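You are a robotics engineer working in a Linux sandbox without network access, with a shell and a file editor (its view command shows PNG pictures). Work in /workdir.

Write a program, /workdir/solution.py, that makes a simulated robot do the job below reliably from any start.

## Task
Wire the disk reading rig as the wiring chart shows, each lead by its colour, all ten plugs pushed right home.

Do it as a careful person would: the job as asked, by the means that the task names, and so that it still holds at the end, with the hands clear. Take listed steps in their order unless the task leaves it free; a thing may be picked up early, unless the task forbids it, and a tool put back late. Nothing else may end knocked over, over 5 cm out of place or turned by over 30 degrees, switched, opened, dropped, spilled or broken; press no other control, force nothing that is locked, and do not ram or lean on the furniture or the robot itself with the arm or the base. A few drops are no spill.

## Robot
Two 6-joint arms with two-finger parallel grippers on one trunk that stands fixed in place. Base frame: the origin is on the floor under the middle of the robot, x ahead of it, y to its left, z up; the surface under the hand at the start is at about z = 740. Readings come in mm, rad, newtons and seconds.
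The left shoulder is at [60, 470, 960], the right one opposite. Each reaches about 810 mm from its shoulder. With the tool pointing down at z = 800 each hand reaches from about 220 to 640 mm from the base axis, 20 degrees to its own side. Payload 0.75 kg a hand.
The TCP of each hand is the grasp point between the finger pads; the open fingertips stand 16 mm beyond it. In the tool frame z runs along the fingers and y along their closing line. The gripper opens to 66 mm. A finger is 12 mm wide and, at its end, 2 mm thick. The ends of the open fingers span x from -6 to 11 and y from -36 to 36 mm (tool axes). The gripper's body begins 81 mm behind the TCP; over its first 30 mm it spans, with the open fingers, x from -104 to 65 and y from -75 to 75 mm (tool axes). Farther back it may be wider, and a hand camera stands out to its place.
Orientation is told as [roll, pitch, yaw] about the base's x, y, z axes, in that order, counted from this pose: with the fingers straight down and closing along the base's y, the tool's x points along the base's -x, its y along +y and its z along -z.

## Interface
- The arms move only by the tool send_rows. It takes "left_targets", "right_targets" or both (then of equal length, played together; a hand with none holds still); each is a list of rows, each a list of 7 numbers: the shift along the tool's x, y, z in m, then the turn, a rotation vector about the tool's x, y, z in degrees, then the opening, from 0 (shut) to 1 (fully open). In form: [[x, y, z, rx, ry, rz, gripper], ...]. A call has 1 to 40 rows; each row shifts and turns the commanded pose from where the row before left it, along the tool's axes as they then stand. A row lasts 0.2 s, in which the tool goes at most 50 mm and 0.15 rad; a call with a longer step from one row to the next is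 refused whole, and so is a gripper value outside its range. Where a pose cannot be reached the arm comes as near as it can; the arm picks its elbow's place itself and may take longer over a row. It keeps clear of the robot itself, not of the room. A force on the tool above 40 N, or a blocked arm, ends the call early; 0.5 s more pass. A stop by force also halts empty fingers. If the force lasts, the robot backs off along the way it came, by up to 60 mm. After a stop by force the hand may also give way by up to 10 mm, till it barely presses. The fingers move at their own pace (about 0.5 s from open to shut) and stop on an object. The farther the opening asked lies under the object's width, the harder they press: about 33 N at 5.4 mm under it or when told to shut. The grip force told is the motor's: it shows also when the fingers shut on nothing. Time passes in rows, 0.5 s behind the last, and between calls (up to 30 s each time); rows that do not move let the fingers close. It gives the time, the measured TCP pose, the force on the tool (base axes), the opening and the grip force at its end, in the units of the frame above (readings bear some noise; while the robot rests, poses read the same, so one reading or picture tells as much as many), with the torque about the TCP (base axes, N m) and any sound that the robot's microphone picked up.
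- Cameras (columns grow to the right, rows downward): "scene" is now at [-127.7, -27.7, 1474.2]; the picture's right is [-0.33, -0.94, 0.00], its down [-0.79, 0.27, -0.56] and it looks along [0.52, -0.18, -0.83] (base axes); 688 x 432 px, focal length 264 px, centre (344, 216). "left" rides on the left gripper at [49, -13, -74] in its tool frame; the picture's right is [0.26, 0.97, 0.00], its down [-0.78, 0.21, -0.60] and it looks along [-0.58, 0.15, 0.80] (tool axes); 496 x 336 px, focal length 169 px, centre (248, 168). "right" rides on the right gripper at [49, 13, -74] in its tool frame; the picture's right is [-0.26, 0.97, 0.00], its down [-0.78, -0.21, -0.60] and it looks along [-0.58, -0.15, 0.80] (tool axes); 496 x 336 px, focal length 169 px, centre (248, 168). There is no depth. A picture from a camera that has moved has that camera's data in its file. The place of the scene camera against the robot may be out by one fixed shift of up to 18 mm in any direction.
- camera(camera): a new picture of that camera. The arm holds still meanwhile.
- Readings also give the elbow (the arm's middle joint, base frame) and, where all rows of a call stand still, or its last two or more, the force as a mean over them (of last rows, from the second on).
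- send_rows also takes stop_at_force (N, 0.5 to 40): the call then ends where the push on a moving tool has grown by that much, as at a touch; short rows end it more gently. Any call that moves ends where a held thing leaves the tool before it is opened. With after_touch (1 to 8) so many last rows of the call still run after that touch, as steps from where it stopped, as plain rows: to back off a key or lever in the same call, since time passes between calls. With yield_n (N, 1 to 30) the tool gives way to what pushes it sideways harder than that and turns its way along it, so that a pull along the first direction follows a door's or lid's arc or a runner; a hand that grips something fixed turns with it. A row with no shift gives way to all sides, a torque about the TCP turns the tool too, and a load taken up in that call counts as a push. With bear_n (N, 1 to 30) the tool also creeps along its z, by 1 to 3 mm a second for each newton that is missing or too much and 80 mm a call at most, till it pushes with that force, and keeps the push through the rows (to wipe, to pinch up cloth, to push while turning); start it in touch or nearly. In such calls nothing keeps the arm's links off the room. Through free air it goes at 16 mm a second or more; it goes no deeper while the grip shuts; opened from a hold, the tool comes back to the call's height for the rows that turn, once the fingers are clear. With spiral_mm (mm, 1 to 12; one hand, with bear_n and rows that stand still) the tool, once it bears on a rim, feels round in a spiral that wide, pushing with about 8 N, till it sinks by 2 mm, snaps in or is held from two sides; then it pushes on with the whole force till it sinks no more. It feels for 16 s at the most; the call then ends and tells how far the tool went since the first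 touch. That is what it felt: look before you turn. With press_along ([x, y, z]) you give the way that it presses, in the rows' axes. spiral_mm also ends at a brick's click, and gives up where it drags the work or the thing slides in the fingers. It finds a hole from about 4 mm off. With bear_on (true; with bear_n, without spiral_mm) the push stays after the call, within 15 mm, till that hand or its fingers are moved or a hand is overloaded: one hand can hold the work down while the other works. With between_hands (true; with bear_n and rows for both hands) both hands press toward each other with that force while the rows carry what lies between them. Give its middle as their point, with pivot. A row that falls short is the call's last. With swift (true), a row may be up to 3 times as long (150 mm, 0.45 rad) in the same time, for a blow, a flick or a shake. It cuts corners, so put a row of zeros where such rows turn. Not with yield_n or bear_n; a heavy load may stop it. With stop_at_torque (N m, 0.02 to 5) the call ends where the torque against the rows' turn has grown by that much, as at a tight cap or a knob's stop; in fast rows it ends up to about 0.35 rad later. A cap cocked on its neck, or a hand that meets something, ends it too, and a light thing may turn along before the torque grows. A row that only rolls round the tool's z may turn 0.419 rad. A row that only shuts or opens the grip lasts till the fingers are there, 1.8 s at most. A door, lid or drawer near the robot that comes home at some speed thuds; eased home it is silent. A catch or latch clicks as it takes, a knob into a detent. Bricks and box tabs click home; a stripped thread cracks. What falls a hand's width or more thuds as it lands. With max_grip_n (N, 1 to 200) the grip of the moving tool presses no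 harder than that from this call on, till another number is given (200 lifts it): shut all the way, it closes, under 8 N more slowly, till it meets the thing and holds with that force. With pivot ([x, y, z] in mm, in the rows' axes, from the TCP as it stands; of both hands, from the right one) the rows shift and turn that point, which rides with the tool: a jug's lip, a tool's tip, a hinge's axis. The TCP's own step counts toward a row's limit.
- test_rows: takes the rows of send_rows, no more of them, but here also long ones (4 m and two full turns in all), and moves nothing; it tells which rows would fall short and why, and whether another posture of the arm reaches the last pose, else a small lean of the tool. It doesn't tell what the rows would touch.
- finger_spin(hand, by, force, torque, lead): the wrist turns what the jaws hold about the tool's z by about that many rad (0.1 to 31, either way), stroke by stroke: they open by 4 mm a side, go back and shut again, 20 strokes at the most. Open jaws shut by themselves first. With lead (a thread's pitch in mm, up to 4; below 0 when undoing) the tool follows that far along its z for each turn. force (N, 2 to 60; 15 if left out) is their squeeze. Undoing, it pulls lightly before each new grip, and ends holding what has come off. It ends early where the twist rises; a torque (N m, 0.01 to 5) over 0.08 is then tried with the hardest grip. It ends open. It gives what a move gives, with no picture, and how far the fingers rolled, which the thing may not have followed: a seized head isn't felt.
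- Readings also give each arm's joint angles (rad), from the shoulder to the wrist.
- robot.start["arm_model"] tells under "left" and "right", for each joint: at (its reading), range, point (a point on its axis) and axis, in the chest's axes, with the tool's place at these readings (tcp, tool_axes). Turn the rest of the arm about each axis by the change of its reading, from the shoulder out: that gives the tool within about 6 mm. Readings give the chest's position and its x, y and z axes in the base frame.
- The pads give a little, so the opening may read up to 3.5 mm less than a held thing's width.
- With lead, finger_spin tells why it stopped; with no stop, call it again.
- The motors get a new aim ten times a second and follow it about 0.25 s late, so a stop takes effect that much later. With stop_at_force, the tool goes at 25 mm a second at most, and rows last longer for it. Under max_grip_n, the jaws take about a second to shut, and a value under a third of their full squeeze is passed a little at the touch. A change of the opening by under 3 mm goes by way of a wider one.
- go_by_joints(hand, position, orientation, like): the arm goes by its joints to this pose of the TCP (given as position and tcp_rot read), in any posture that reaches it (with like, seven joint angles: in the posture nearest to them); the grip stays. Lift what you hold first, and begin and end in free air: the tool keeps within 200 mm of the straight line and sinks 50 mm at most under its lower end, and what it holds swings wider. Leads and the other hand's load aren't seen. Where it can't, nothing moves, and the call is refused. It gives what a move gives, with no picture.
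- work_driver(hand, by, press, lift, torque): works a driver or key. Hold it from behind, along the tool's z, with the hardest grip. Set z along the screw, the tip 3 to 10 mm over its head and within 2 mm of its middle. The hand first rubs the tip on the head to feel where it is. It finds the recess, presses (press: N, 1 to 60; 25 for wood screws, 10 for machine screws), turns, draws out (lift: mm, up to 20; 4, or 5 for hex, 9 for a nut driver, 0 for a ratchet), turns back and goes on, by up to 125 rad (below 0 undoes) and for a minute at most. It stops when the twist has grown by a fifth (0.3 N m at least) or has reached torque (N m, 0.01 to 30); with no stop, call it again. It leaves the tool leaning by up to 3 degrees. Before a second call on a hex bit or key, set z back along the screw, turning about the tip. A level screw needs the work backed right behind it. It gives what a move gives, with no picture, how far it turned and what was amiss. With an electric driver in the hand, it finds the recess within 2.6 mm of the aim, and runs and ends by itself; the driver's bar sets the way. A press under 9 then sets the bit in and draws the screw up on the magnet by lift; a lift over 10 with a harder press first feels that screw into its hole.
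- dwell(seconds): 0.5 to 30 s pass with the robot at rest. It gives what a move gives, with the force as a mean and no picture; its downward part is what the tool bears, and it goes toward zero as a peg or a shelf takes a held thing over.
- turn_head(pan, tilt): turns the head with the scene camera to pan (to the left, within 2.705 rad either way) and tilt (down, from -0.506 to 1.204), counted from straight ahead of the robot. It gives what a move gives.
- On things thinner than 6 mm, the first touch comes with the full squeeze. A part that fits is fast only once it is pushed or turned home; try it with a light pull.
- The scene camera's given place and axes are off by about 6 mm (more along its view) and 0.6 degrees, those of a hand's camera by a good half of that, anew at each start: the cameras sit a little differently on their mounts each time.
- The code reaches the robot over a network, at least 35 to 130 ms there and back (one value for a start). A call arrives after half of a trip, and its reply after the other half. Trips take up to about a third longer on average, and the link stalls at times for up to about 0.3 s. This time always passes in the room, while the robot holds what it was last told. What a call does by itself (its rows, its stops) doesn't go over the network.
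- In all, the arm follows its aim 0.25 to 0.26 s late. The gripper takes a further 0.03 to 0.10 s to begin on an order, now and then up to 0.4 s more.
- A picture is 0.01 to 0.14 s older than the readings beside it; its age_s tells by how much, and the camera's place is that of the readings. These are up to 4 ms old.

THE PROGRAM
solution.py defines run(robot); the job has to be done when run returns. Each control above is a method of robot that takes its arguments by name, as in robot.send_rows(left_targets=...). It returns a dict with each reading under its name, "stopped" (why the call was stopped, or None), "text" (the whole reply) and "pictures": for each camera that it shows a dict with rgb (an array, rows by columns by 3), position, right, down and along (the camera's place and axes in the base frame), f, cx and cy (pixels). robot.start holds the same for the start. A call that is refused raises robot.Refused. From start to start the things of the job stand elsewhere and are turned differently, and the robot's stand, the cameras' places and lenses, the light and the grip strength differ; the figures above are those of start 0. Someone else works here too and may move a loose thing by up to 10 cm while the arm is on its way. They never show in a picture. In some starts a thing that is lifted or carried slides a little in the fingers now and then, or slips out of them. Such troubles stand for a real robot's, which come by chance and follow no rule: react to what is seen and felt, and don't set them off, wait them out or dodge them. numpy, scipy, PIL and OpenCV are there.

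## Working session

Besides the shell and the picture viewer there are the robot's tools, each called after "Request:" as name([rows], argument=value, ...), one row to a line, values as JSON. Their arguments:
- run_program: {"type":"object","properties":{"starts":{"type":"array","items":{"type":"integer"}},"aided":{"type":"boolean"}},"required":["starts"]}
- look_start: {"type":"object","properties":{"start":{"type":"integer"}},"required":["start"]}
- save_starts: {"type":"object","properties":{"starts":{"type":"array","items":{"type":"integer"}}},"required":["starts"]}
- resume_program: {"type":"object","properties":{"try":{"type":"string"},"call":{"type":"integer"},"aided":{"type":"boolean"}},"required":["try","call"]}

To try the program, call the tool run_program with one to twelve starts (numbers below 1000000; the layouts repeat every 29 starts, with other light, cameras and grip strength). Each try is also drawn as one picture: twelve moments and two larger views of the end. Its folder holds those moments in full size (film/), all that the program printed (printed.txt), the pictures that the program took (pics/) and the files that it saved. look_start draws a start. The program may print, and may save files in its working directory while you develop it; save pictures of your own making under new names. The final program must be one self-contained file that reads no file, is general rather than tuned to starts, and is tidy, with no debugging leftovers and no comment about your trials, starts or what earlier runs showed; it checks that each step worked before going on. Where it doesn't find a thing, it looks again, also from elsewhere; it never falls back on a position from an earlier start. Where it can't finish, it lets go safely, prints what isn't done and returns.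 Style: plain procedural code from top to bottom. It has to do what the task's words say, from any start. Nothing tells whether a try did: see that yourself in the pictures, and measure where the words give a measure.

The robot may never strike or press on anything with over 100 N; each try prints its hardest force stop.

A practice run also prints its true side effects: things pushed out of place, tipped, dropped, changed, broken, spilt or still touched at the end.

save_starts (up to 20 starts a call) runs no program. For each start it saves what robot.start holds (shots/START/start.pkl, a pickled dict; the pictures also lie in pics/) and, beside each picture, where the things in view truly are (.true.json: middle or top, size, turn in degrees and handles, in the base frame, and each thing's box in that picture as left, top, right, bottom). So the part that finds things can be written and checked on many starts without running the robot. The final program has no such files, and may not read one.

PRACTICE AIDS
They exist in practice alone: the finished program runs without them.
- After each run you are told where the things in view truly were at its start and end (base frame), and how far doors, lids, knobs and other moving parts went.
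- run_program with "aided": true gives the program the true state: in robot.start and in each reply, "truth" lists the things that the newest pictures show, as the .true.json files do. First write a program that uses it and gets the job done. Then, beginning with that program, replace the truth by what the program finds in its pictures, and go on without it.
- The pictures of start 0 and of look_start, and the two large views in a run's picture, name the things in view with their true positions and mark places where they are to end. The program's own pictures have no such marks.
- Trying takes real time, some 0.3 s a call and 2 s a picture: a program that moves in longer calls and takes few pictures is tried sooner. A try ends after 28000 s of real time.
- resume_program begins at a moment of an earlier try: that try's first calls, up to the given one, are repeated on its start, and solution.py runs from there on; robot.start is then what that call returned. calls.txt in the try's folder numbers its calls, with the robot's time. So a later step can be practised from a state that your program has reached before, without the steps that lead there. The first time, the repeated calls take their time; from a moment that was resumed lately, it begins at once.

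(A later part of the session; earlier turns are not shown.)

```bash
cd /workdir && ls && ls runs && wc -l src/*.py && cat src/a_geom.py src/b_finger.py src/c_rig.py
```

```text
ba.py
ba13.pkl
cams13.pkl
dims.py
e.py
jp.py
lib
mk.sh
mount13.pkl
pics
runs
shots
solution.py
src
start0
t.py
tp.py
trace.txt
v
v13.pkl
002_start0
003_start13
004_start4
004_start7
005_start7
006_start1
006_start14
006_start16
006_start2
006_start5
006_start8
007_start1
008_start1
008_start5
008_start8
  114 src/a_geom.py
   71 src/b_finger.py
  196 src/c_rig.py
  169 src/d_plug.py
  192 src/f_arm.py
   66 src/g_setup.py
  249 src/h_job.py
 1057 total
from types import SimpleNamespace

import cv2
import numpy as np
from scipy.spatial.transform import Rotation

TABLE_Z = 740.0
HANDS = ("left", "right")
SIDE = {"left": 1, "right": -1}


# ---------------------------------------------------------------- geometry
# A pose is a 4 x 4 matrix in mm. A camera's axes are right, down and along.

def turn(vector):
    return cv2.Rodrigues(np.asarray(vector, float))[0]


def turn_vector(matrix):
    return Rotation.from_matrix(matrix[:3, :3]).as_rotvec()


def pose(place=(0, 0, 0), axes=np.eye(3)):
    result = np.eye(4)
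    result[:3, :3], result[:3, 3] = axes, place
    return result


def nudge(six):
    return pose(six[:3], turn(six[3:]))


def inverse(frame):
    return pose(-frame[:3, :3].T @ frame[:3, 3], frame[:3, :3].T)


def apply(frame, points):
    return np.asarray(points, float) @ frame[:3, :3].T + frame[:3, 3]


def unit(vectors):
    return vectors / (np.linalg.norm(vectors, axis=-1, keepdims=True) + 1e-9)


def given_camera(picture):
    axes = np.array([picture["right"], picture["down"], picture["along"]]).T
    return pose(picture["position"], Rotation.from_matrix(axes).as_matrix())


def project(picture, points):
    """The pixels of points that are given in the camera's axes."""
    middle = np.array([picture["cx"], picture["cy"]]) - 0.5
    return middle + picture["f"] * points[..., :2] / np.maximum(points[..., 2:], 1.0)


def sample(image, pixels):
    """An image's values at pixels of any array shape."""
    flat = np.clip(pixels, -9, 9999).reshape(-1, 2).astype(np.float32)
    grid = np.pad(flat, ((0, -len(flat) % 256 + 256), (0, 0))).reshape(-1, 256, 2)
    values = cv2.remap(image, grid, None, cv2.INTER_LINEAR, borderMode=cv2.BORDER_REPLICATE)
    return values.reshape(-1, *image.shape[2:])[:len(flat)].reshape(pixels.shape[:-1] + image.shape[2:])


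def blur(image, sigma):
    return cv2.GaussianBlur(image.astype(np.float32), (0, 0), sigma)


def grey(picture):
    return picture["rgb"].astype(np.float32) @ np.float32([0.4, 0.4, 0.2])


def in_picture(picture, pixels, margin=2):
    size = np.array(picture["rgb"].shape[1::-1])
    return np.all((pixels > margin) & (pixels < size - 1 - margin), axis=-1)


def fill_hull(mask, pixels):
    hull = cv2.convexHull(np.round(np.clip(pixels, -2000, 2500) * 8).astype(np.int32))
    cv2.fillConvexPoly(mask, hull, 1, shift=3)


def peak_offsets(scores, steps):
    """Where each row of scores peaks, between the steps, and how high."""
    rows = np.arange(len(scores))
    best = scores[:, 1:-1].argmax(1) + 1
    low, top, high = scores[rows, best - 1], scores[rows, best], scores[rows, best + 1]
    part = np.clip(0.5 * (high - low) / np.maximum(2 * top - low - high, 1e-6), -1, 1)
    return steps[best] + part * (steps[1] - steps[0]), top


def slopes(residuals, state):
    now = residuals(state)
    return now, np.array([(residuals(state + d) - now) / 1e-4 for d in 1e-4 * np.eye(len(state))]).T


def robust_step(residuals, state, weights, scale, prior):
    """One robust least squares step; prior is the precision of a belief that the state is zero.

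    Gives the new state and its precision.
    """
    now, slope = slopes(residuals, state)
    step = np.zeros(len(state))
    for width in (6, 3, 1.5, 1, 1):
        w = weights / (1 + ((now + slope @ step) / (2 * scale * width)) ** 2) ** 2 / scale ** 2
        precision = slope.T * w @ slope + prior
        step = np.linalg.solve(precision, -prior @ state - slope.T * w @ now)
    return state + step, precision


def within(*spreads):
    """The precision for these spreads: three in mm, then three in degrees."""
    return np.diag(1.0 / np.r_[spreads[:3], np.radians(spreads[3:])] ** 2)


# ---------------------------------------------------------------- the fingers in a hand's picture
# Points of the finger on the tool's +y side, with y counted from the finger's tip.

KNUCKLE = [(21.6, -43.0), (22.9, -46.0), (23.1, -50.0), (21.7, -53.7), (19.6, -56.5), (17.4, -58.0)]
FINGER_PARTS = [
    [(5.2, 0, 16), (-5.2, 0, 16), (14.7, 6, -37), (14.7, 26, -37), (-31, 7.5, -54), (-27, 7.5, -59), (-24, 27, -58)],
    [(x, y, z) for x, z in KNUCKLE + [(14.7, -37), (10, -58)] for y in (7, 26.6)],
    [(x, y, z) for x in (-22, 15.3) for y in (7.5, 27) for z in (-58, -84)],
]
# Edges with the darker side on their left as the camera sees that finger.
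FINGER_EDGES = [
    [(5.5, 0.85, 14.2), (11.68, 17.77, -20.0)],
    [(-28.2, 6.75, -46.4), (-5.7, 0.1, 14.7)],
    [(-4.0, 0.0, 16.1), (4.0, 0.0, 15.9)],
    [(-19.6, 6.7, -52.5), (-3.6, 2.5, -6.9)],
    [(x, 26.6, z) for x, z in KNUCKLE[1:]],
    [(15.3, 26.7, -59.5), (14.95, 27.05, -68.5)],
]


def on_finger(points, side, width):
    return (np.array(points, float) + [0, width / 2, 0]) * [1, side, 1]


def finger_mask(picture, mount, width, margin):
    mask = np.zeros(picture["rgb"].shape[:2], np.uint8)
    parts = [on_finger(part, side, width) for side in (-1, 1) for part in FINGER_PARTS]
    parts.append([(x, y, -80.0) for x in (-100, 25) for y in (-70, 70)])
    for part in parts:
        fill_hull(mask, project(picture, apply(inverse(mount), part)))
    return cv2.dilate(mask, np.ones((2 * margin + 1,) * 2, np.uint8))


def fit_mount(shots, nominal):
    """The camera's pose on the tool from (picture, opening) pairs, and the share of edges that fit."""
    starts, ends = [np.concatenate([np.array(e)[cut] for e in FINGER_EDGES]) for cut in (np.s_[:-1], np.s_[1:])]
    counts = np.clip(np.linalg.norm(ends - starts, axis=1) / 2, 2, 14).astype(int)
    line = np.concatenate([np.linspace(a, b, 2 * n + 1)[1::2] for a, b, n in zip(starts, ends, counts)])
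    ahead = np.repeat(unit(ends - starts), counts, axis=0)
    points = np.array([[np.concatenate([on_finger(line + k * side * ahead, side, width) for side in (-1, 1)])
                        for _, width in shots] for k in (0, 0.2)])
    first = shots[0][0]

    def outline(state):
        here, there = project(first, apply(inverse(nominal @ nudge(state)), points))
        return here, unit(there - here) @ [[0, -1], [1, 0]]

    def contrast(images, pixels, normals, reach):
        return np.array([(sample(image, p + reach * n) - sample(image, p - reach * n)) * in_picture(first, p)
                         for image, p, n in zip(images, pixels, normals)])

    logs = [np.log(grey(picture) + 15) for picture, _ in shots]
    state = np.zeros(6)
    for span, step, sigma in ((15, 1.5, 3.0), (2, 0.5, 1.5)):
        images = [blur(image, sigma) for image in logs]
        ticks = np.arange(-span, span + 0.1, step)
        tries = [state + [x, y, z, 0, 0, 0] for x in ticks for y in ticks for z in ticks * 1.3]
        state = max(tries, key=lambda s: np.clip(contrast(images, *outline(s), sigma), -0.3, 0.5).sum())
    images = [blur(grey(picture), 0.7) for picture, _ in shots]
    for reach in (4, 3, 2, 2):
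        pixels, normals = outline(state)
        steps = np.arange(-reach, reach + 0.1, 0.5)
        scores = contrast(images, pixels[:, :, None] + steps[:, None] * normals[:, :, None], normals[:, :, None], 0.8)
        offsets, heights = peak_offsets(scores.reshape(-1, len(steps)), steps)
        weights = np.clip(heights / 15, 0, 1) ** 2
        state, _ = robust_step(lambda s: ((outline(s)[0] - pixels) * normals).sum(-1).ravel() - offsets,
                               state, weights / 12, 0.4, within(8, 8, 8, 0.3, 0.3, 0.3))
    fits = (abs(offsets) < 1) & (weights > 0.3)
    return nominal @ nudge(state), fits[in_picture(first, pixels).ravel()].mean()


# ---------------------------------------------------------------- the row of devices
# The rig's frame: the origin is on the table under the middle of the computer's face, x runs into
# the sockets, y to the left and z up. A hand's camera finds its own pose from the faces' lettering.

SOCKET_Z, LABEL_Z = 40.0, 56.3
HOLES = {"network": (12.9, 9.2), "data": (13.2, 5.7), "video": (15.2, 5.7), "power": (6.5, 6.5)}
# box: middle y, width, depth, height. title: words, z, type size. sockets: label, y, type size, kind.
DEVICES = {
    "switch": dict(box=(287, 96, 75, 66), top=(60, 90, 140), face=35, ink=125, title=("NETWORK SWITCH", 12.0, 8.35),
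                   sockets=[("1", 315, 14, "network"), ("2", 283, 14, "network"), ("3", 253, 14, "network")]),
    "dock": dict(box=(173, 96, 40, 66), top=(130, 140, 148), face=56, ink=135, title=("DISK DOCK", 12.0, 14.0),
                 sockets=[("CHARGE", 197, 6.8, "data"), ("DATA", 159, 11.1, "data")]),
    "computer": dict(box=(0, 214, 100, 68), top=(75, 78, 82), face=34, ink=145, title=("MINI COMPUTER", 12.35, 15.0),
                     sockets=[("NET", 85, 14.1, "network"), ("FAST", 47, 11.5, "data"), ("SLOW", 9, 9.7, "data"),
                              ("VIDEO", -36, 9.4, "video"), ("19 V", -82, 13.8, "power")]),
    "screen": dict(box=(-177, 104, 55, 66), top=(225, 225, 215), face=118, ink=20, title=("TEST SCREEN", 12.1, 12.2),
                   sockets=[("VIDEO", -153, 9.4, "video"), ("12 V", -203, 13.8, "power")]),
    "supply": dict(box=(-297, 104, 130, 72), top=(70, 125, 85), face=47, ink=143, title=("BENCH SUPPLY", 13.25, 11.0),
                   sockets=[("19 V", -263, 13.8, "power"), ("12 V", -297, 13.8, "power"),
                            ("5 V", -331, 13.8, "power")]),
}
SOCKETS = {f"{name} {label}": (y, kind) for name, device in DEVICES.items() for label, y, _, kind in device["sockets"]}
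LETTERS = {  # advance and pen strokes (x y x y ...) in hundredths of the type size
    "A": (72.2, "10 6 36 63 62 6, 20 23 52 23"),
    "B": (72.2, "42 35 57 30 61 20 57 10 44 6 14 6 14 63 44 63 54 60 57 52 54 41 42 35 14 35"),
    "C": (72.2, "62 52 53 62 39 64 22 60 12 46 11 34 13 20 23 8 39 5 54 8 63 19"),
    "D": (72.2, "14 6 14 63 36 63 52 58 60 46 62 35 59 20 51 9 37 6 14 6"),
    "E": (66.7, "56 63 14 63 14 6 57 6, 14 35 52 35"),
    "F": (61.1, "52 63 14 63 14 6, 14 31 50 31"),
    "G": (77.8, "63 53 54 62 40 64 22 60 12 46 11 34 13 20 23 8 40 5 55 8 65 14 65 31 45 31"),
    "H": (72.2, "14 6 14 63, 58 6 58 63, 14 35 58 35"),
    "I": (27.8, "14 6 14 63"),
    "K": (72.2, "14 6 14 63, 56 63 16 27, 35 38 59 6"),
    "L": (61.1, "14 63 14 6 53 6"),
    "M": (83.3, "13 6 13 63 19 63 42 8 64 63 70 63 70 6"),
    "N": (72.2, "13 6 13 63 17 63 55 6 59 6 59 63"),
    "O": (77.8, "39 64 22 60 12 46 11 34 13 20 23 8 39 5 55 8 65 20 67 34 66 46 56 60 39 64"),
    "P": (66.7, "14 6 14 63 40 63 52 59 56 47 52 35 40 30 14 30"),
    "R": (72.2, "14 6 14 63 44 63 56 59 60 48 56 37 44 32 14 32, 43 30 59 6"),
    "S": (66.7, "53 55 46 63 33 64 18 62 12 51 18 41 33 36 50 31 56 20 50 8 33 5 17 7 10 15"),
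    "T": (61.1, "7 63 54 63, 30.5 63 30.5 6"),
    "U": (72.2, "13 63 13 24 19 9 35 5 52 9 59 24 59 63"),
    "V": (66.7, "9 63 33 6 58 63"),
    "W": (94.4, "8 63 26 6 47 62 68 6 86 63"),
    "Y": (66.7, "11 63 33 32 56 63, 33 32 33 6"),
    "1": (55.6, "11 54 30 63 30 5, 11 5 47 5"),
    "2": (55.6, "11 54 17 62 28 64 40 61 44 50 38 38 18 21 10 6 46 6"),
    "3": (55.6, "11 55 17 62 28 64 40 61 43 51 38 39 25 35 40 31 45 19 40 8 28 4 15 7 10 15"),
    "5": (55.6, "45 63 15 63 12 36 22 39 31 40 42 35 46 23 41 9 28 4 16 7 11 14"),
    "9": (55.6, "45 45 38 31 26 29 14 33 10 46 15 60 27 64 40 59 45 45 45 30 40 10 27 4 17 6 12 13"),
    " ": (27.8, ""),
}
KERNING = {"AT": 7.4, "TA": 7.4, "FA": 5.5, "LY": 9.2}


def text_strokes(text):
    """The pen strokes of a line of bold sans type of size 1, about its middle."""
    strokes, at = [], 0.0
    for k, letter in enumerate(text):
        advance, pen = LETTERS[letter]
        strokes += [np.array(s.split(), float).reshape(-1, 2) + [at, 0] for s in pen.split(",") if s]
        at += advance - KERNING.get(text[k:k + 2], 0)
    return [(s - [at / 2, 34.5]) / 100 for s in strokes]


def face_pixels(places, scale):
    """Where (y, z) lies in a head-on drawing of the faces with that many pixels to the mm."""
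    return ([400, 110] - np.asarray(places, float)) * scale - 0.5


def draw_faces():
    """The faces seen head on at 2 pixels to the mm, and the (y, z, width) of their marks."""
    fine = 12
    image = np.full((150 * fine, 810 * fine), 50, np.uint8)
    marks = []

    def spots(places):
        return np.round(face_pixels(places, fine)).astype(np.int32)

    square = np.array([(-0.5, -0.5), (-0.5, 0.5), (0.5, 0.5), (0.5, -0.5)])
    circle = np.array([(np.cos(a) / 2, np.sin(a) / 2) for a in np.arange(0, 6.28, 0.1)])
    for device in DEVICES.values():
        middle, width, _, height = device["box"]
        cv2.fillPoly(image, [spots(square * (width + 12, height + 30) + (middle, height / 2))], device["face"])
        words = [(device["title"][0], middle, *device["title"][1:])]
        for label, y, size, kind in device["sockets"]:
            words.append((label, y, LABEL_Z, size))
            for rim, shade in ((1.1, 115), (0, 29)):
                shape = (circle if kind == "power" else square) * np.add(HOLES[kind], rim)
                cv2.fillPoly(image, [spots(shape + (y, SOCKET_Z))], shade)
            marks.append((y, SOCKET_Z, HOLES[kind][0] + 5))
        for text, y, z, size in words:
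            strokes = [s * (-size, size) + (y, z) for s in text_strokes(text)]
            cv2.polylines(image, [spots(s) for s in strokes], False, device["ink"], round(0.13 * size * fine))
            length = np.ptp(np.concatenate(strokes)[:, 0]) + 4
            count = max(1, round(length / 9))
            marks += [(y + (k - (count - 1) / 2) * (length - 12) / max(count - 1, 1), z, 12) for k in range(count)]
    return cv2.resize(image.astype(np.float32), None, fx=2 / fine, fy=2 / fine, interpolation=cv2.INTER_AREA), marks


FACES, MARKS = draw_faces()
FACE_POINTS = np.stack(np.meshgrid(0, 399.75 - np.arange(1620) / 2, 109.75 - np.arange(300) / 2), -1)[:, 0]
FACE_POINTS = FACE_POINTS.transpose(1, 0, 2)
FACES_BLURRED = {sigma: blur(FACES, sigma) - blur(FACES, np.hypot(sigma, 6)) for sigma in (1.2, 1.7, 2.3, 3.0, 4.0)}


def match_marks(picture, camera, hidden, reach):
    """Marks found within reach (mm) of where the camera's pose puts them: points, pixels and weights."""
    to_camera = inverse(camera)
    pixels = np.clip(project(picture, apply(to_camera, FACE_POINTS)), -9, 9999).astype(np.float32)
    seen = in_picture(picture, pixels) & (cv2.remap(hidden, pixels, None, cv2.INTER_NEAREST) == 0)
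    view = cv2.remap(grey(picture), pixels, None, cv2.INTER_CUBIC) * seen
    view = (blur(view, 0.8) / (blur(seen, 0.8) + 1e-3) - blur(view, 6) / (blur(seen, 6) + 1e-3)) * seen
    slack = int(2 * reach)
    steps = np.arange(-slack, slack + 1) / 2
    found = []
    for y, z, width in MARKS:
        column, row = np.round(face_pixels((y, z), 2)).astype(int)
        half = int(width + (10 if reach > 8 else 0))
        window = np.s_[row - 13:row + 14, column - half:column + half + 1]
        sharpness = np.linalg.norm(pixels[row, column + 1] - pixels[row, column - 1])
        if seen[window].mean() < (0.8 if reach > 8 else 0.95) or sharpness < 0.42:
            continue
        drawn = FACES_BLURRED[min(FACES_BLURRED, key=lambda s: abs(s - np.hypot(0.8, 1.6 / sharpness)))]
        around = view[row - 13 - slack:row + 14 + slack, column - half - slack:column + half + 1 + slack]
        scores = cv2.matchTemplate(around, drawn[window], cv2.TM_CCOEFF_NORMED)
        i, j = np.unravel_index(scores.argmax(), scores.shape)
        if scores[i, j] > 0.62 and 0 < min(i, j) and max(i, j) < 2 * slack:
            shift = peak_offsets(np.array([scores[i], scores[:, j]]), steps)[0]
            point = FACE_POINTS[row, column]
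            pixel = project(picture, apply(to_camera, point - [0, *shift]))
            found.append([*point, *pixel, min(1, 0.1 / (1.001 - scores[i, j])) ** 2])
    found = np.reshape(found, (-1, 6))
    return found[:, :3], found[:, 3:5], found[:, 5]


def shifted(tool, six):
    """A pose shifted, and turned about its own origin, in the outer frame's axes."""
    return pose(tool[:3, 3] + six[:3], turn(six[3:]) @ tool[:3, :3])


def fit_to_faces(picture, tool, mount, hidden, prior, reach):
    """The correction of a tool's pose in the rig's frame that its picture shows, with its precision."""
    state = np.zeros(6)
    chance = np.random.default_rng(0)
    for reach in [r for r in (35, 12) if r < 2 * reach] + [5, 1.5]:
        points, pixels, weights = match_marks(picture, shifted(tool, state) @ mount, hidden, reach)
        if len(points) < 6:
            return None

        def misses(s):
            return (project(picture, apply(inverse(shifted(tool, s) @ mount), points)) - pixels).ravel()

        scale = 1.0 if reach > 8 else 0.25
        if reach > 2:
            now, slope = slopes(misses, state)
            picks = 2 * chance.integers(len(points), size=(400, 3))
            picks = np.c_[picks, picks + 1]
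            across = slope[picks].transpose(0, 2, 1) / scale ** 2
            tries = np.linalg.solve(across @ slope[picks] + prior,
                                    -across @ now[picks][..., None] - (prior @ state)[:, None])[..., 0]
            left = ((now + tries @ slope.T) ** 2).reshape(400, -1, 2).sum(2)
            state = state + tries[np.exp(-left / (4 * scale) ** 2).sum(1).argmax()]
        for _ in range(2):
            near = np.linalg.norm(misses(state).reshape(-1, 2), axis=1) < 8 * scale
            state, precision = robust_step(misses, state, np.repeat(weights * near, 2), scale, prior)
    good = np.linalg.norm(misses(state).reshape(-1, 2), axis=1) < 0.7
    return (state, precision) if good.sum() >= max(6, 0.6 * len(good)) else None


def find_rig(picture):
    """The rig's rough pose in the base frame from the colours in a scene picture, and the match."""
    points, colours = [], []
    for device in DEVICES.values():
        middle, width, depth, height = device["box"]
        for y in middle + np.linspace(-1, 1, 6) * (width / 2 - 6):
            points += [(x, y, height) for x in np.linspace(6, depth - 6, 3)] + [(0, y, 22), (0, y, 46), (-15, y, 0)]
            colours += [device["top"]] * 3 + [np.multiply(device["top"], (0.65, 0.58, 0.5))] * 2 + [(180, 150, 100)]
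    opponents = np.float32([[0.3, 0.3, 0.3], [1, 0, -1], [-1, 2, -1]]).T
    wanted = np.log(np.array(colours) + 10.0) @ opponents
    wanted = unit((wanted - wanted.mean(0)).ravel())
    image = np.log(blur(picture["rgb"], 0.8) + 10) @ opponents
    to_camera = inverse(given_camera(picture))
    best = (-1.0, pose((530, 0, TABLE_Z)))
    for span, step in ((300, 12), (15, 3)):
        ticks = np.arange(-span, span + 1, step)
        places = best[1][:3, 3] + [(x, y, 0) for x in ticks * 0.6 for y in ticks]
        for yaw in np.radians(np.arange(-10, 11, 2)):
            axes = turn((0, 0, yaw))
            seen = sample(image, project(picture, apply(to_camera, places[:, None] + points @ axes.T)))
            scores = unit((seen - seen.mean(1, keepdims=True)).reshape(len(places), -1)) @ wanted
            if scores.max() > best[0]:
                best = (scores.max(), pose(places[scores.argmax()], axes))
    return best[1], best[0]
```

```bash
cd /workdir && cat src/d_plug.py src/f_arm.py
```

```text
# ---------------------------------------------------------------- plugs in a picture
# A plug's frame: the origin is where the metal tip leaves the body, x runs along the tip and z up.

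PLUGS = {  # the body's length, width and height, its corners' radius and the tip's length
    "yellow": (30.3, 14.0, 13.0, 2.3, 12.5),
    "blue": (31.7, 16.7, 10.3, 2.0, 9.5),
    "grey": (32.5, 20.5, 12.3, 2.1, 8.5),
    "black": (29.6, 11.8, 11.8, 3.0, 10.5),
    "red": (29.6, 11.8, 11.8, 3.0, 10.5),
}
CORNERS = np.array([(x, y, z) for x in (-1, 1) for y in (-1, 1) for z in (-1, 1)])
OCTANT = unit(np.array([(x, y, 3 - x - y) for x in range(4) for y in range(4 - x)], float))
RING = np.array([(0, np.cos(a), np.sin(a)) for a in np.arange(16) * np.pi / 8])


def cone(x0, radius0, x1, radius1):
    return np.r_[RING * radius0 + [x0, 0, 0], RING * radius1 + [x1, 0, 0]]


def plug_parts(colour):
    """Points whose hulls are the body, the boot and the start of the cable."""
    length, width, height, radius, _ = PLUGS[colour]
    body = CORNERS[:, None] * (np.array([length, width, height]) / 2 - radius + radius * OCTANT)
    return [body.reshape(-1, 3) - [length / 2, 0, 0], cone(-length, 3.9, -length - 13, 2.3),
            cone(-length - 13, 2, -length - 24, 2)]


def on_level(picture, pixels, height):
    """Where the lines of sight through these pixels come down to that height."""
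    camera = picture["camera"]
    flat = (pixels + 0.5 - np.array([picture["cx"], picture["cy"]])) / picture["f"]
    rays = flat @ camera[:3, :2].T + camera[:3, 2]
    return camera[:3, 3] + rays * (height - camera[2, 3]) / np.minimum(rays[..., 2:], -1e-3)


def likeness(picture, colour):
    """From 0 to 1 for each pixel, how like the lead's colour it is. The table serves as white card."""
    if "tones" not in picture:
        logs = np.log(blur(picture["rgb"], 0.6) + 10)
        spots = on_level(picture, np.indices(logs.shape[:2])[::-1].transpose(1, 2, 0), 0)
        table = (abs(spots[..., 0] + 130) < 120) & (abs(spots[..., 1]) < 350) & (picture["fingers"] == 0)
        wood = np.median(logs[table], axis=0) if table.sum() > 500 else np.log([200, 170, 120])
        picture["tones"] = (logs - wood).astype(np.float32)
    r, g, b = np.moveaxis(picture["tones"], -1, 0)
    tests = {
        "yellow": [(g - b - 0.3) / 0.5, (0.6 - r + g) / 0.3],
        "blue": [(b - r - 0.85) / 0.4],
        "grey": [(b - r - 0.12) / 0.2, (1.05 - b + r) / 0.25, (g + 1.0) / 0.3, (0.15 - r + g) / 0.1],
        "black": [(-r - 0.6) / 0.4, (-b - 0.2) / 0.3, (0.5 - r + g) / 0.2, (0.5 - g + b) / 0.2],
        "red": [(r - g - 0.25) / 0.4],
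        "wood": [(0.25 - abs(r - g)) / 0.1, (0.3 - abs(b - r)) / 0.15, (g + 1.1) / 0.3],
    }
    return np.clip(np.min(tests[colour], axis=0), 0, 1)


def outline_points(picture, plug, parts):
    """Points of the plug, in its own frame, that lie on its outline, and their normals in the picture."""
    pixels = [project(picture, apply(inverse(picture["camera"]) @ plug, part)).astype(np.float32) for part in parts]
    hulls = [cv2.convexHull(p, returnPoints=False)[:, 0] for p in pixels]
    found = []
    for own, other in ((0, 1), (1, 0)):
        loop = np.r_[hulls[own], hulls[own][0]]
        sides = np.diff(pixels[own][loop], axis=0)
        run = np.r_[0, np.cumsum(np.linalg.norm(sides, axis=1))]
        for at in np.arange(0, run[-1], max(1.0, run[-1] / 110)):
            k = np.searchsorted(run, at, "right") - 1
            share = (at - run[k]) / (run[k + 1] - run[k])
            point = parts[own][loop[k]] * (1 - share) + parts[own][loop[k + 1]] * share
            pixel = (pixels[own][loop[k]] + share * sides[k]).tolist()
            covered = cv2.pointPolygonTest(pixels[other][hulls[other]], pixel, True) > -1.5
            if not covered and point[0] > parts[1][:, 0].min() + 1:
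                found.append([*point, sides[k, 1], -sides[k, 0], 0.4 if own else 1])
    found = np.reshape(found, (-1, 6))
    return found[:, :3], unit(found[:, 3:5]), found[:, 5]


def behind_fingers(picture, points):
    """Which of these points the fingers hide from the picture's camera."""
    if "tool" not in picture:
        return np.zeros(len(points), bool)
    ends, eye = apply(inverse(picture["tool"]), points), (inverse(picture["tool"]) @ picture["camera"])[:3, 3]
    x, y, z = (ends + np.linspace(0.02, 0.6, 30)[:, None, None] * (eye - ends)).T
    rise = 16.5 - z
    inside = (rise > 0) & (x > -6 - 0.37 * rise) & (x < 6 + 0.18 * rise) & (abs(y) > picture["width"] / 2 + 0.11 * rise)
    masked = sample(picture["fingers"], project(picture, apply(inverse(picture["camera"]), points))) > 0
    return np.where(np.linalg.norm(ends - [0, 0, 16], axis=1) < 36, inside.any(1), masked)


def fit_plug(picture, colour, plug, prior, reaches=(4, 2.5, 2)):
    """Fit a plug's outline to the picture, from a pose near it, with the prior in the plug's axes.

    Gives the pose, the share of the outline that is in view and the share of that which fits.
    """
    parts, like, image = plug_parts(colour), likeness(picture, colour), blur(picture["rgb"], 0.6)
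    to_camera = inverse(picture["camera"])
    middle = pose((-PLUGS[colour][0] / 2, 0, 0))
    state = np.zeros(6)

    def placed(s):
        return plug @ middle @ nudge(s) @ inverse(middle)

    for reach in reaches:
        points, normals, worth = outline_points(picture, placed(state), parts)
        pixels = project(picture, apply(to_camera @ placed(state), points))
        seen = in_picture(picture, pixels, 3) & ~behind_fingers(picture, apply(placed(state), points))
        if seen.sum() < 8:
            return plug, 0.0, 0.0
        steps = np.arange(-reach, reach + 0.1, 0.5)
        across = normals[:, None]
        line = pixels[:, None] + steps[:, None] * across
        change = np.linalg.norm(sample(image, line + 0.7 * across) - sample(image, line - 0.7 * across), axis=-1)
        border = sample(like, line - 1.4 * across) - sample(like, line + 1.4 * across)
        offsets, heights = peak_offsets(change * np.clip(border / 0.4, 0, 1), steps)
        weights = np.clip(heights / 12, 0, 1) * seen
        state, _ = robust_step(
            lambda s: ((project(picture, apply(to_camera @ placed(s), points)) - pixels) * normals).sum(1) - offsets,
            state, weights * worth / 8, max(0.3, reach / 7), prior)
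    fits = (abs(offsets) < 1.2) & (weights > 0.4)
    return placed(state), np.average(seen, weights=worth), np.average(fits, weights=worth * seen)


def lying_plugs(picture, colour, reach=330):
    """The plugs of a colour that lie on the table in view: (pose, quality) pairs, the best first."""
    length, width, height, _, tip = PLUGS[colour]
    camera, cell, half = picture["camera"], 1.5, 40
    ticks = np.arange(-reach, reach, cell)
    ground = np.stack(np.meshgrid(ticks + camera[0, 3], ticks + camera[1, 3], height / 2), -1)[:, :, 0]
    pixels = project(picture, apply(inverse(camera), ground))
    seen = in_picture(picture, pixels) & (sample(picture["fingers"], pixels) == 0) & (ground[..., 0] < -3)
    seen &= apply(inverse(camera), ground)[..., 2] > 20
    like = sample(likeness(picture, colour), pixels) * seen
    votes = np.pad((2 * like - 1) * seen, 2 * half).astype(np.float32)
    thick = blur(like, 4 / cell)
    thick[blur(sample(likeness(picture, "wood"), pixels) * seen, 10) < 0.2 * blur(seen, 10)] = 0
    thick[np.linalg.norm(ground - camera[:3, 3], axis=-1) > 3.5 * camera[2, 3]] = 0
    parts = [part + [length / 2, 0, 0] for part in plug_parts(colour)]
    metal = CORNERS * [tip / 2, width / 2 - 2, 2.5] + [(length + tip) / 2, 0, 0]
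    found = []
    for _ in range(14):
        row, column = np.unravel_index(thick.argmax(), thick.shape)
        if thick[row, column] < 0.55:
            break
        cv2.circle(thick, (int(column), int(row)), int(16 / cell), 0, -1)
        around = votes[row + half - 8:row + 3 * half + 9, column + half - 8:column + 3 * half + 9]
        best = (0.0, None)
        for yaw in np.radians(np.arange(0, 360, 8)):
            there = pose(ground[row, column], turn((0, 0, yaw)))
            masks = np.zeros((4, 2 * half + 1, 2 * half + 1), np.uint8)
            for mask, part in zip(masks, parts + [metal]):
                rays = apply(there, part) - camera[:3, 3]
                spots = camera[:3, 3] + rays * (height / 2 - camera[2, 3]) / rays[:, 2:]
                fill_hull(mask, (spots - there[:3, 3])[:, :2] / cell + half)
            tail = (masks[1] | masks[2]) > masks[0]
            rim = cv2.dilate(masks.max(0), np.ones((7, 7), np.uint8)) > masks[:4 if colour == "grey" else 3].max(0)
            stamp = 0.4 * masks[0] / masks[0].sum() + 0.15 * tail / max(tail.sum(), 1) - 0.45 * rim / rim.sum()
            _, score, _, at = cv2.minMaxLoc(cv2.matchTemplate(around, stamp.astype(np.float32), cv2.TM_CCORR))
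            if score > best[0]:
                best = (score, pose((*(np.array(at) - 8) * cell, 0)) @ there @ pose((length / 2, 0, 0)))
        if best[0] > 0.4:
            plug, in_view, fitting = fit_plug(picture, colour, best[1], within(4, 4, 0.3, 1, 1, 8))
            found.append((plug, min(1, in_view / 0.8) * fitting * best[0]))
    kept = []
    for plug, quality in sorted(found, key=lambda pair: -pair[1]):
        middles = [apply(p, (-length / 2, 0, 0)) for p in [plug] + [other for other, _ in kept]]
        if quality > 0.2 and all(np.linalg.norm(m - middles[0]) > 11 for m in middles[1:]):
            kept.append((plug, quality))
    return kept


# ---------------------------------------------------------------- the arms
# "read" poses are the motors' in the base frame; "true" poses are the tool's in the rig's frame.

DOWN = np.diag([-1.0, 1.0, -1.0])
JOINTS = [0, 1, 3, 4, 5, 6]
FULL_OPENING = 66.0
# How far each joint's aim has to lead it against its friction, going down and going up.
LEADS = np.array([(-3, 3), (-25, 13), (-9, 8), (-3, 3), (-4, 4), (-3, 3)]) / 1000
LOCAL_ERROR = np.r_[1.5, 1.5, 1.5, np.radians([0.6, 0.6, 0.6])]


def leaning(tilt):
    """The tool's axes with the fingers leaning forward by so many degrees."""
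    return turn((0, -np.radians(tilt), 0)) @ DOWN


def new_arm(robot, name):
    model = robot.start["arm_model"][name]
    chest = np.array(robot.start["chest position"], float)
    arm = SimpleNamespace(
        robot=robot, name=name, opening=FULL_OPENING, rig=None, heard="", parked=False,
        zero=np.array(model["at"])[JOINTS], limits=np.array(model["range"])[JOINTS],
        points=np.array(model["point"])[JOINTS] + chest, axes=unit(np.array(model["axis"], float)[JOINTS]),
        tool=pose(model["tcp"] + chest, Rotation.from_matrix(np.array(model["tool_axes"]).T).as_matrix()),
        error=np.zeros(54),
        doubt=np.diag(np.r_[LOCAL_ERROR, 20, 20, 5, 0.003, 0.003, 0.03, 3, 3, 3, 0.04, 0.04, 0.04,
                            np.full(36, 0.012)] ** 2))
    take_reading(arm, robot.start)
    arm.aim, arm.fixed_at = pose(arm.read[:3, 3], DOWN), arm.joints
    arm.mount = inverse(arm.read) @ given_camera(robot.start["pictures"][name])
    return arm


def forward(arm, joints):
    """The read pose at these joint angles, and its Jacobian."""
    frame, axes, points = np.eye(4), [], []
    for axis, point, angle in zip(arm.axes, arm.points, joints - arm.zero):
        axes.append(frame[:3, :3] @ axis)
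        points.append(apply(frame, point))
        rotation = turn(axis * angle)
        frame = frame @ pose(point - rotation @ point, rotation)
    tool = frame @ arm.tool
    return tool, np.r_[np.cross(axes, tool[:3, 3] - points).T, np.transpose(axes)]


def difference(goal, start):
    return np.r_[goal[:3, 3] - start[:3, 3], turn_vector(goal[:3, :3] @ start[:3, :3].T)]


def solve_joints(arm, goal, joints):
    """Joint angles near the given ones for a read pose, or None where it is out of reach."""
    for _ in range(40):
        tool, jacobian = forward(arm, joints)
        step = np.linalg.lstsq(jacobian, difference(goal, tool), rcond=None)[0]
        joints = joints + step * min(1, 0.4 / (abs(step).max() + 1e-12))
        joints[2] = max(joints[2], 0.05)
        if abs(step).max() < 1e-6:
            return joints
    return None


def take_reading(arm, reply):
    axes = Rotation.from_euler("xyz", reply[arm.name + "_tcp_rot"]).as_matrix() @ DOWN
    arm.read = pose(reply[arm.name + "_position"], axes)
    told = np.array(reply[arm.name + "_joint angles"])[JOINTS]
    exact = solve_joints(arm, arm.read, told)
    arm.joints = told if exact is None else exact
    arm.width = reply[arm.name + "_grip_width"]
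    arm.force = np.array(reply[arm.name + "_ft_force"], float)
    arm.heard += str(reply.get("heard") or "")


def error_terms(arm, joints):
    """The matrix that turns an arm's error values into the step from its read pose to its true one.

    They are: a part that fades as the arm moves, the rig's misplacement, an offset that rides with
    the tool, and joint errors that vary with the posture.
    """
    tool, jacobian = forward(arm, joints)
    tool = inverse(arm.rig) @ tool
    misplaced = np.eye(6)
    misplaced[:3, 3:] = np.cross(np.eye(3), tool[:3, 3]).T
    jacobian = np.kron(np.eye(2), arm.rig[:3, :3].T) @ jacobian
    posture = np.r_[1, 2 * (tool[2, :3] - [-0.5, 0, -0.87]), joints[1] - 0.5, joints[3] + 0.5]
    return np.c_[np.eye(6), misplaced, np.kron(np.eye(2), tool[:3, :3]), np.kron(posture, jacobian)]


def true_pose(arm):
    return shifted(inverse(arm.rig) @ arm.read, error_terms(arm, arm.joints) @ arm.error)


def joints_for(arm, goal):
    """The joint readings at which the tool truly stands at the goal, the wrist bent its usual way, or None."""
    wrist = apply(arm.rig @ goal, (0, 0, -200)) - arm.points[1]
    waist = np.arctan2(-SIDE[arm.name] * wrist[1], wrist[0])
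    joints = np.array([waist, 0.6, 1.2, 0, 1.3, waist])
    for _ in range(3):
        joints = solve_joints(arm, arm.rig @ shifted(goal, -error_terms(arm, joints) @ arm.error), joints)
        if joints is None:
            return None
        if joints[4] < 0:
            joints[3:] = joints[3] + np.pi, -joints[4], joints[5] + np.pi
        joints = (joints + np.pi) % (2 * np.pi) - np.pi
    return joints if np.all((joints > arm.limits[:, 0] + 0.05) & (joints < arm.limits[:, 1] - 0.05)) else None


def path(arm, start, goal, speed):
    """Read poses one row apart between two sets of joint angles, at that many mm a second.

    The tool goes straight, and turns as evenly moving joints would turn it.
    """
    way = difference(forward(arm, goal)[0], arm.aim)
    length = max(np.linalg.norm(way[:3]), 300 * np.linalg.norm(way[3:]))
    shares = np.linspace(0, 1, int(max(length / (0.2 * speed), np.linalg.norm(goal - start) / 0.17)) + 2)
    while True:
        aims = [pose(arm.aim[:3, 3] + s * way[:3], forward(arm, start + s * (goal - start))[0][:3, :3]) for s in shares]
        if all(np.linalg.norm(difference(a, b)[3:]) < 0.14 for a, b in zip(aims, aims[1:])):
            return aims[1:]
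        shares = np.linspace(0, 1, len(shares) + 1)


def send(arm, aims, **options):
    """Lead the arm's aim through read poses. False if the robot stopped on the way."""
    for first in range(0, len(aims), 40):
        part = aims[first:first + 40]
        steps = [inverse(before) @ aim for before, aim in zip([arm.aim] + part, part)]
        rows = [[*(step[:3, 3] / 1000).tolist(), *np.degrees(turn_vector(step)).tolist(), arm.opening / FULL_OPENING]
                for step in steps]
        reply = arm.robot.send_rows(**{arm.name + "_targets": rows}, **options)
        take_reading(arm, reply)
        arm.aim = part[-1]
        if reply["stopped"] or "out of reach" in reply["text"]:
            arm.aim = arm.read
            return False
    return True


def drive(arm, joints, speed):
    """Bring the joints to these readings, aiming beyond them by what their friction takes.

    Rows are steps from the robot's aim, which is not told. Where the joints come to rest corrects
    the belief about it.
    """
    start = solve_joints(arm, arm.aim, arm.joints)
    if start is None:
        start, arm.aim = arm.joints, forward(arm, arm.joints)[0]
    moving = abs(joints - arm.joints) > 0.001
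    aimed = np.where(moving, joints + np.where(joints < arm.joints, *LEADS.T), start)
    aims = path(arm, start, aimed, speed)
    went = send(arm, aims + aims[-1:])
    if went and np.linalg.norm(arm.force) < 12:
        short = (joints - arm.joints) * moving
        arm.aim = forward(arm, aimed - short + 0.5 * np.clip(short, -0.015, 0.015))[0]
    return went


def travel(arm, goal, speed=150):
    joints = joints_for(arm, goal)
    return joints is not None and drive(arm, joints, speed)


def set_opening(arm, opening):
    arm.opening = float(opening)
    return send(arm, [arm.aim] * 3)


def snap(robot, camera):
    return robot.camera(camera=camera)["pictures"][camera]


def look(arm):
    """A hand's picture with its camera's true pose. Lettering in it refines the arm's error values."""
    picture = snap(arm.robot, arm.name)
    picture["fingers"] = finger_mask(picture, arm.mount, arm.width, 2)
    keep = np.ones(len(arm.error))
    keep[:6] = np.exp(-0.01 - np.linalg.norm(arm.joints - arm.fixed_at) / 0.6)
    arm.error, arm.doubt, arm.fixed_at = arm.error * keep, arm.doubt * np.outer(keep, keep), arm.joints
    arm.doubt[:6, :6] += np.diag(LOCAL_ERROR ** 2 * (1 - keep[:6] ** 2))
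    terms = error_terms(arm, arm.joints)
    spread = terms @ arm.doubt @ terms.T
    prior = np.linalg.inv(spread)
    reach = 2 * np.sqrt(np.trace(spread[:3, :3]) + true_pose(arm)[0, 3] ** 2 * np.trace(spread[4:, 4:]))
    fit = fit_to_faces(picture, true_pose(arm), arm.mount, picture["fingers"], prior, reach)
    if fit:
        gain = arm.doubt @ terms.T @ prior
        arm.error = arm.error + gain @ fit[0]
        arm.doubt = arm.doubt - gain @ (spread - np.linalg.inv(fit[1])) @ gain.T
        arm.doubt = (arm.doubt + arm.doubt.T) / 2
    picture.update(located=bool(fit), tool=true_pose(arm), camera=true_pose(arm) @ arm.mount, width=arm.width)
    return picture
```

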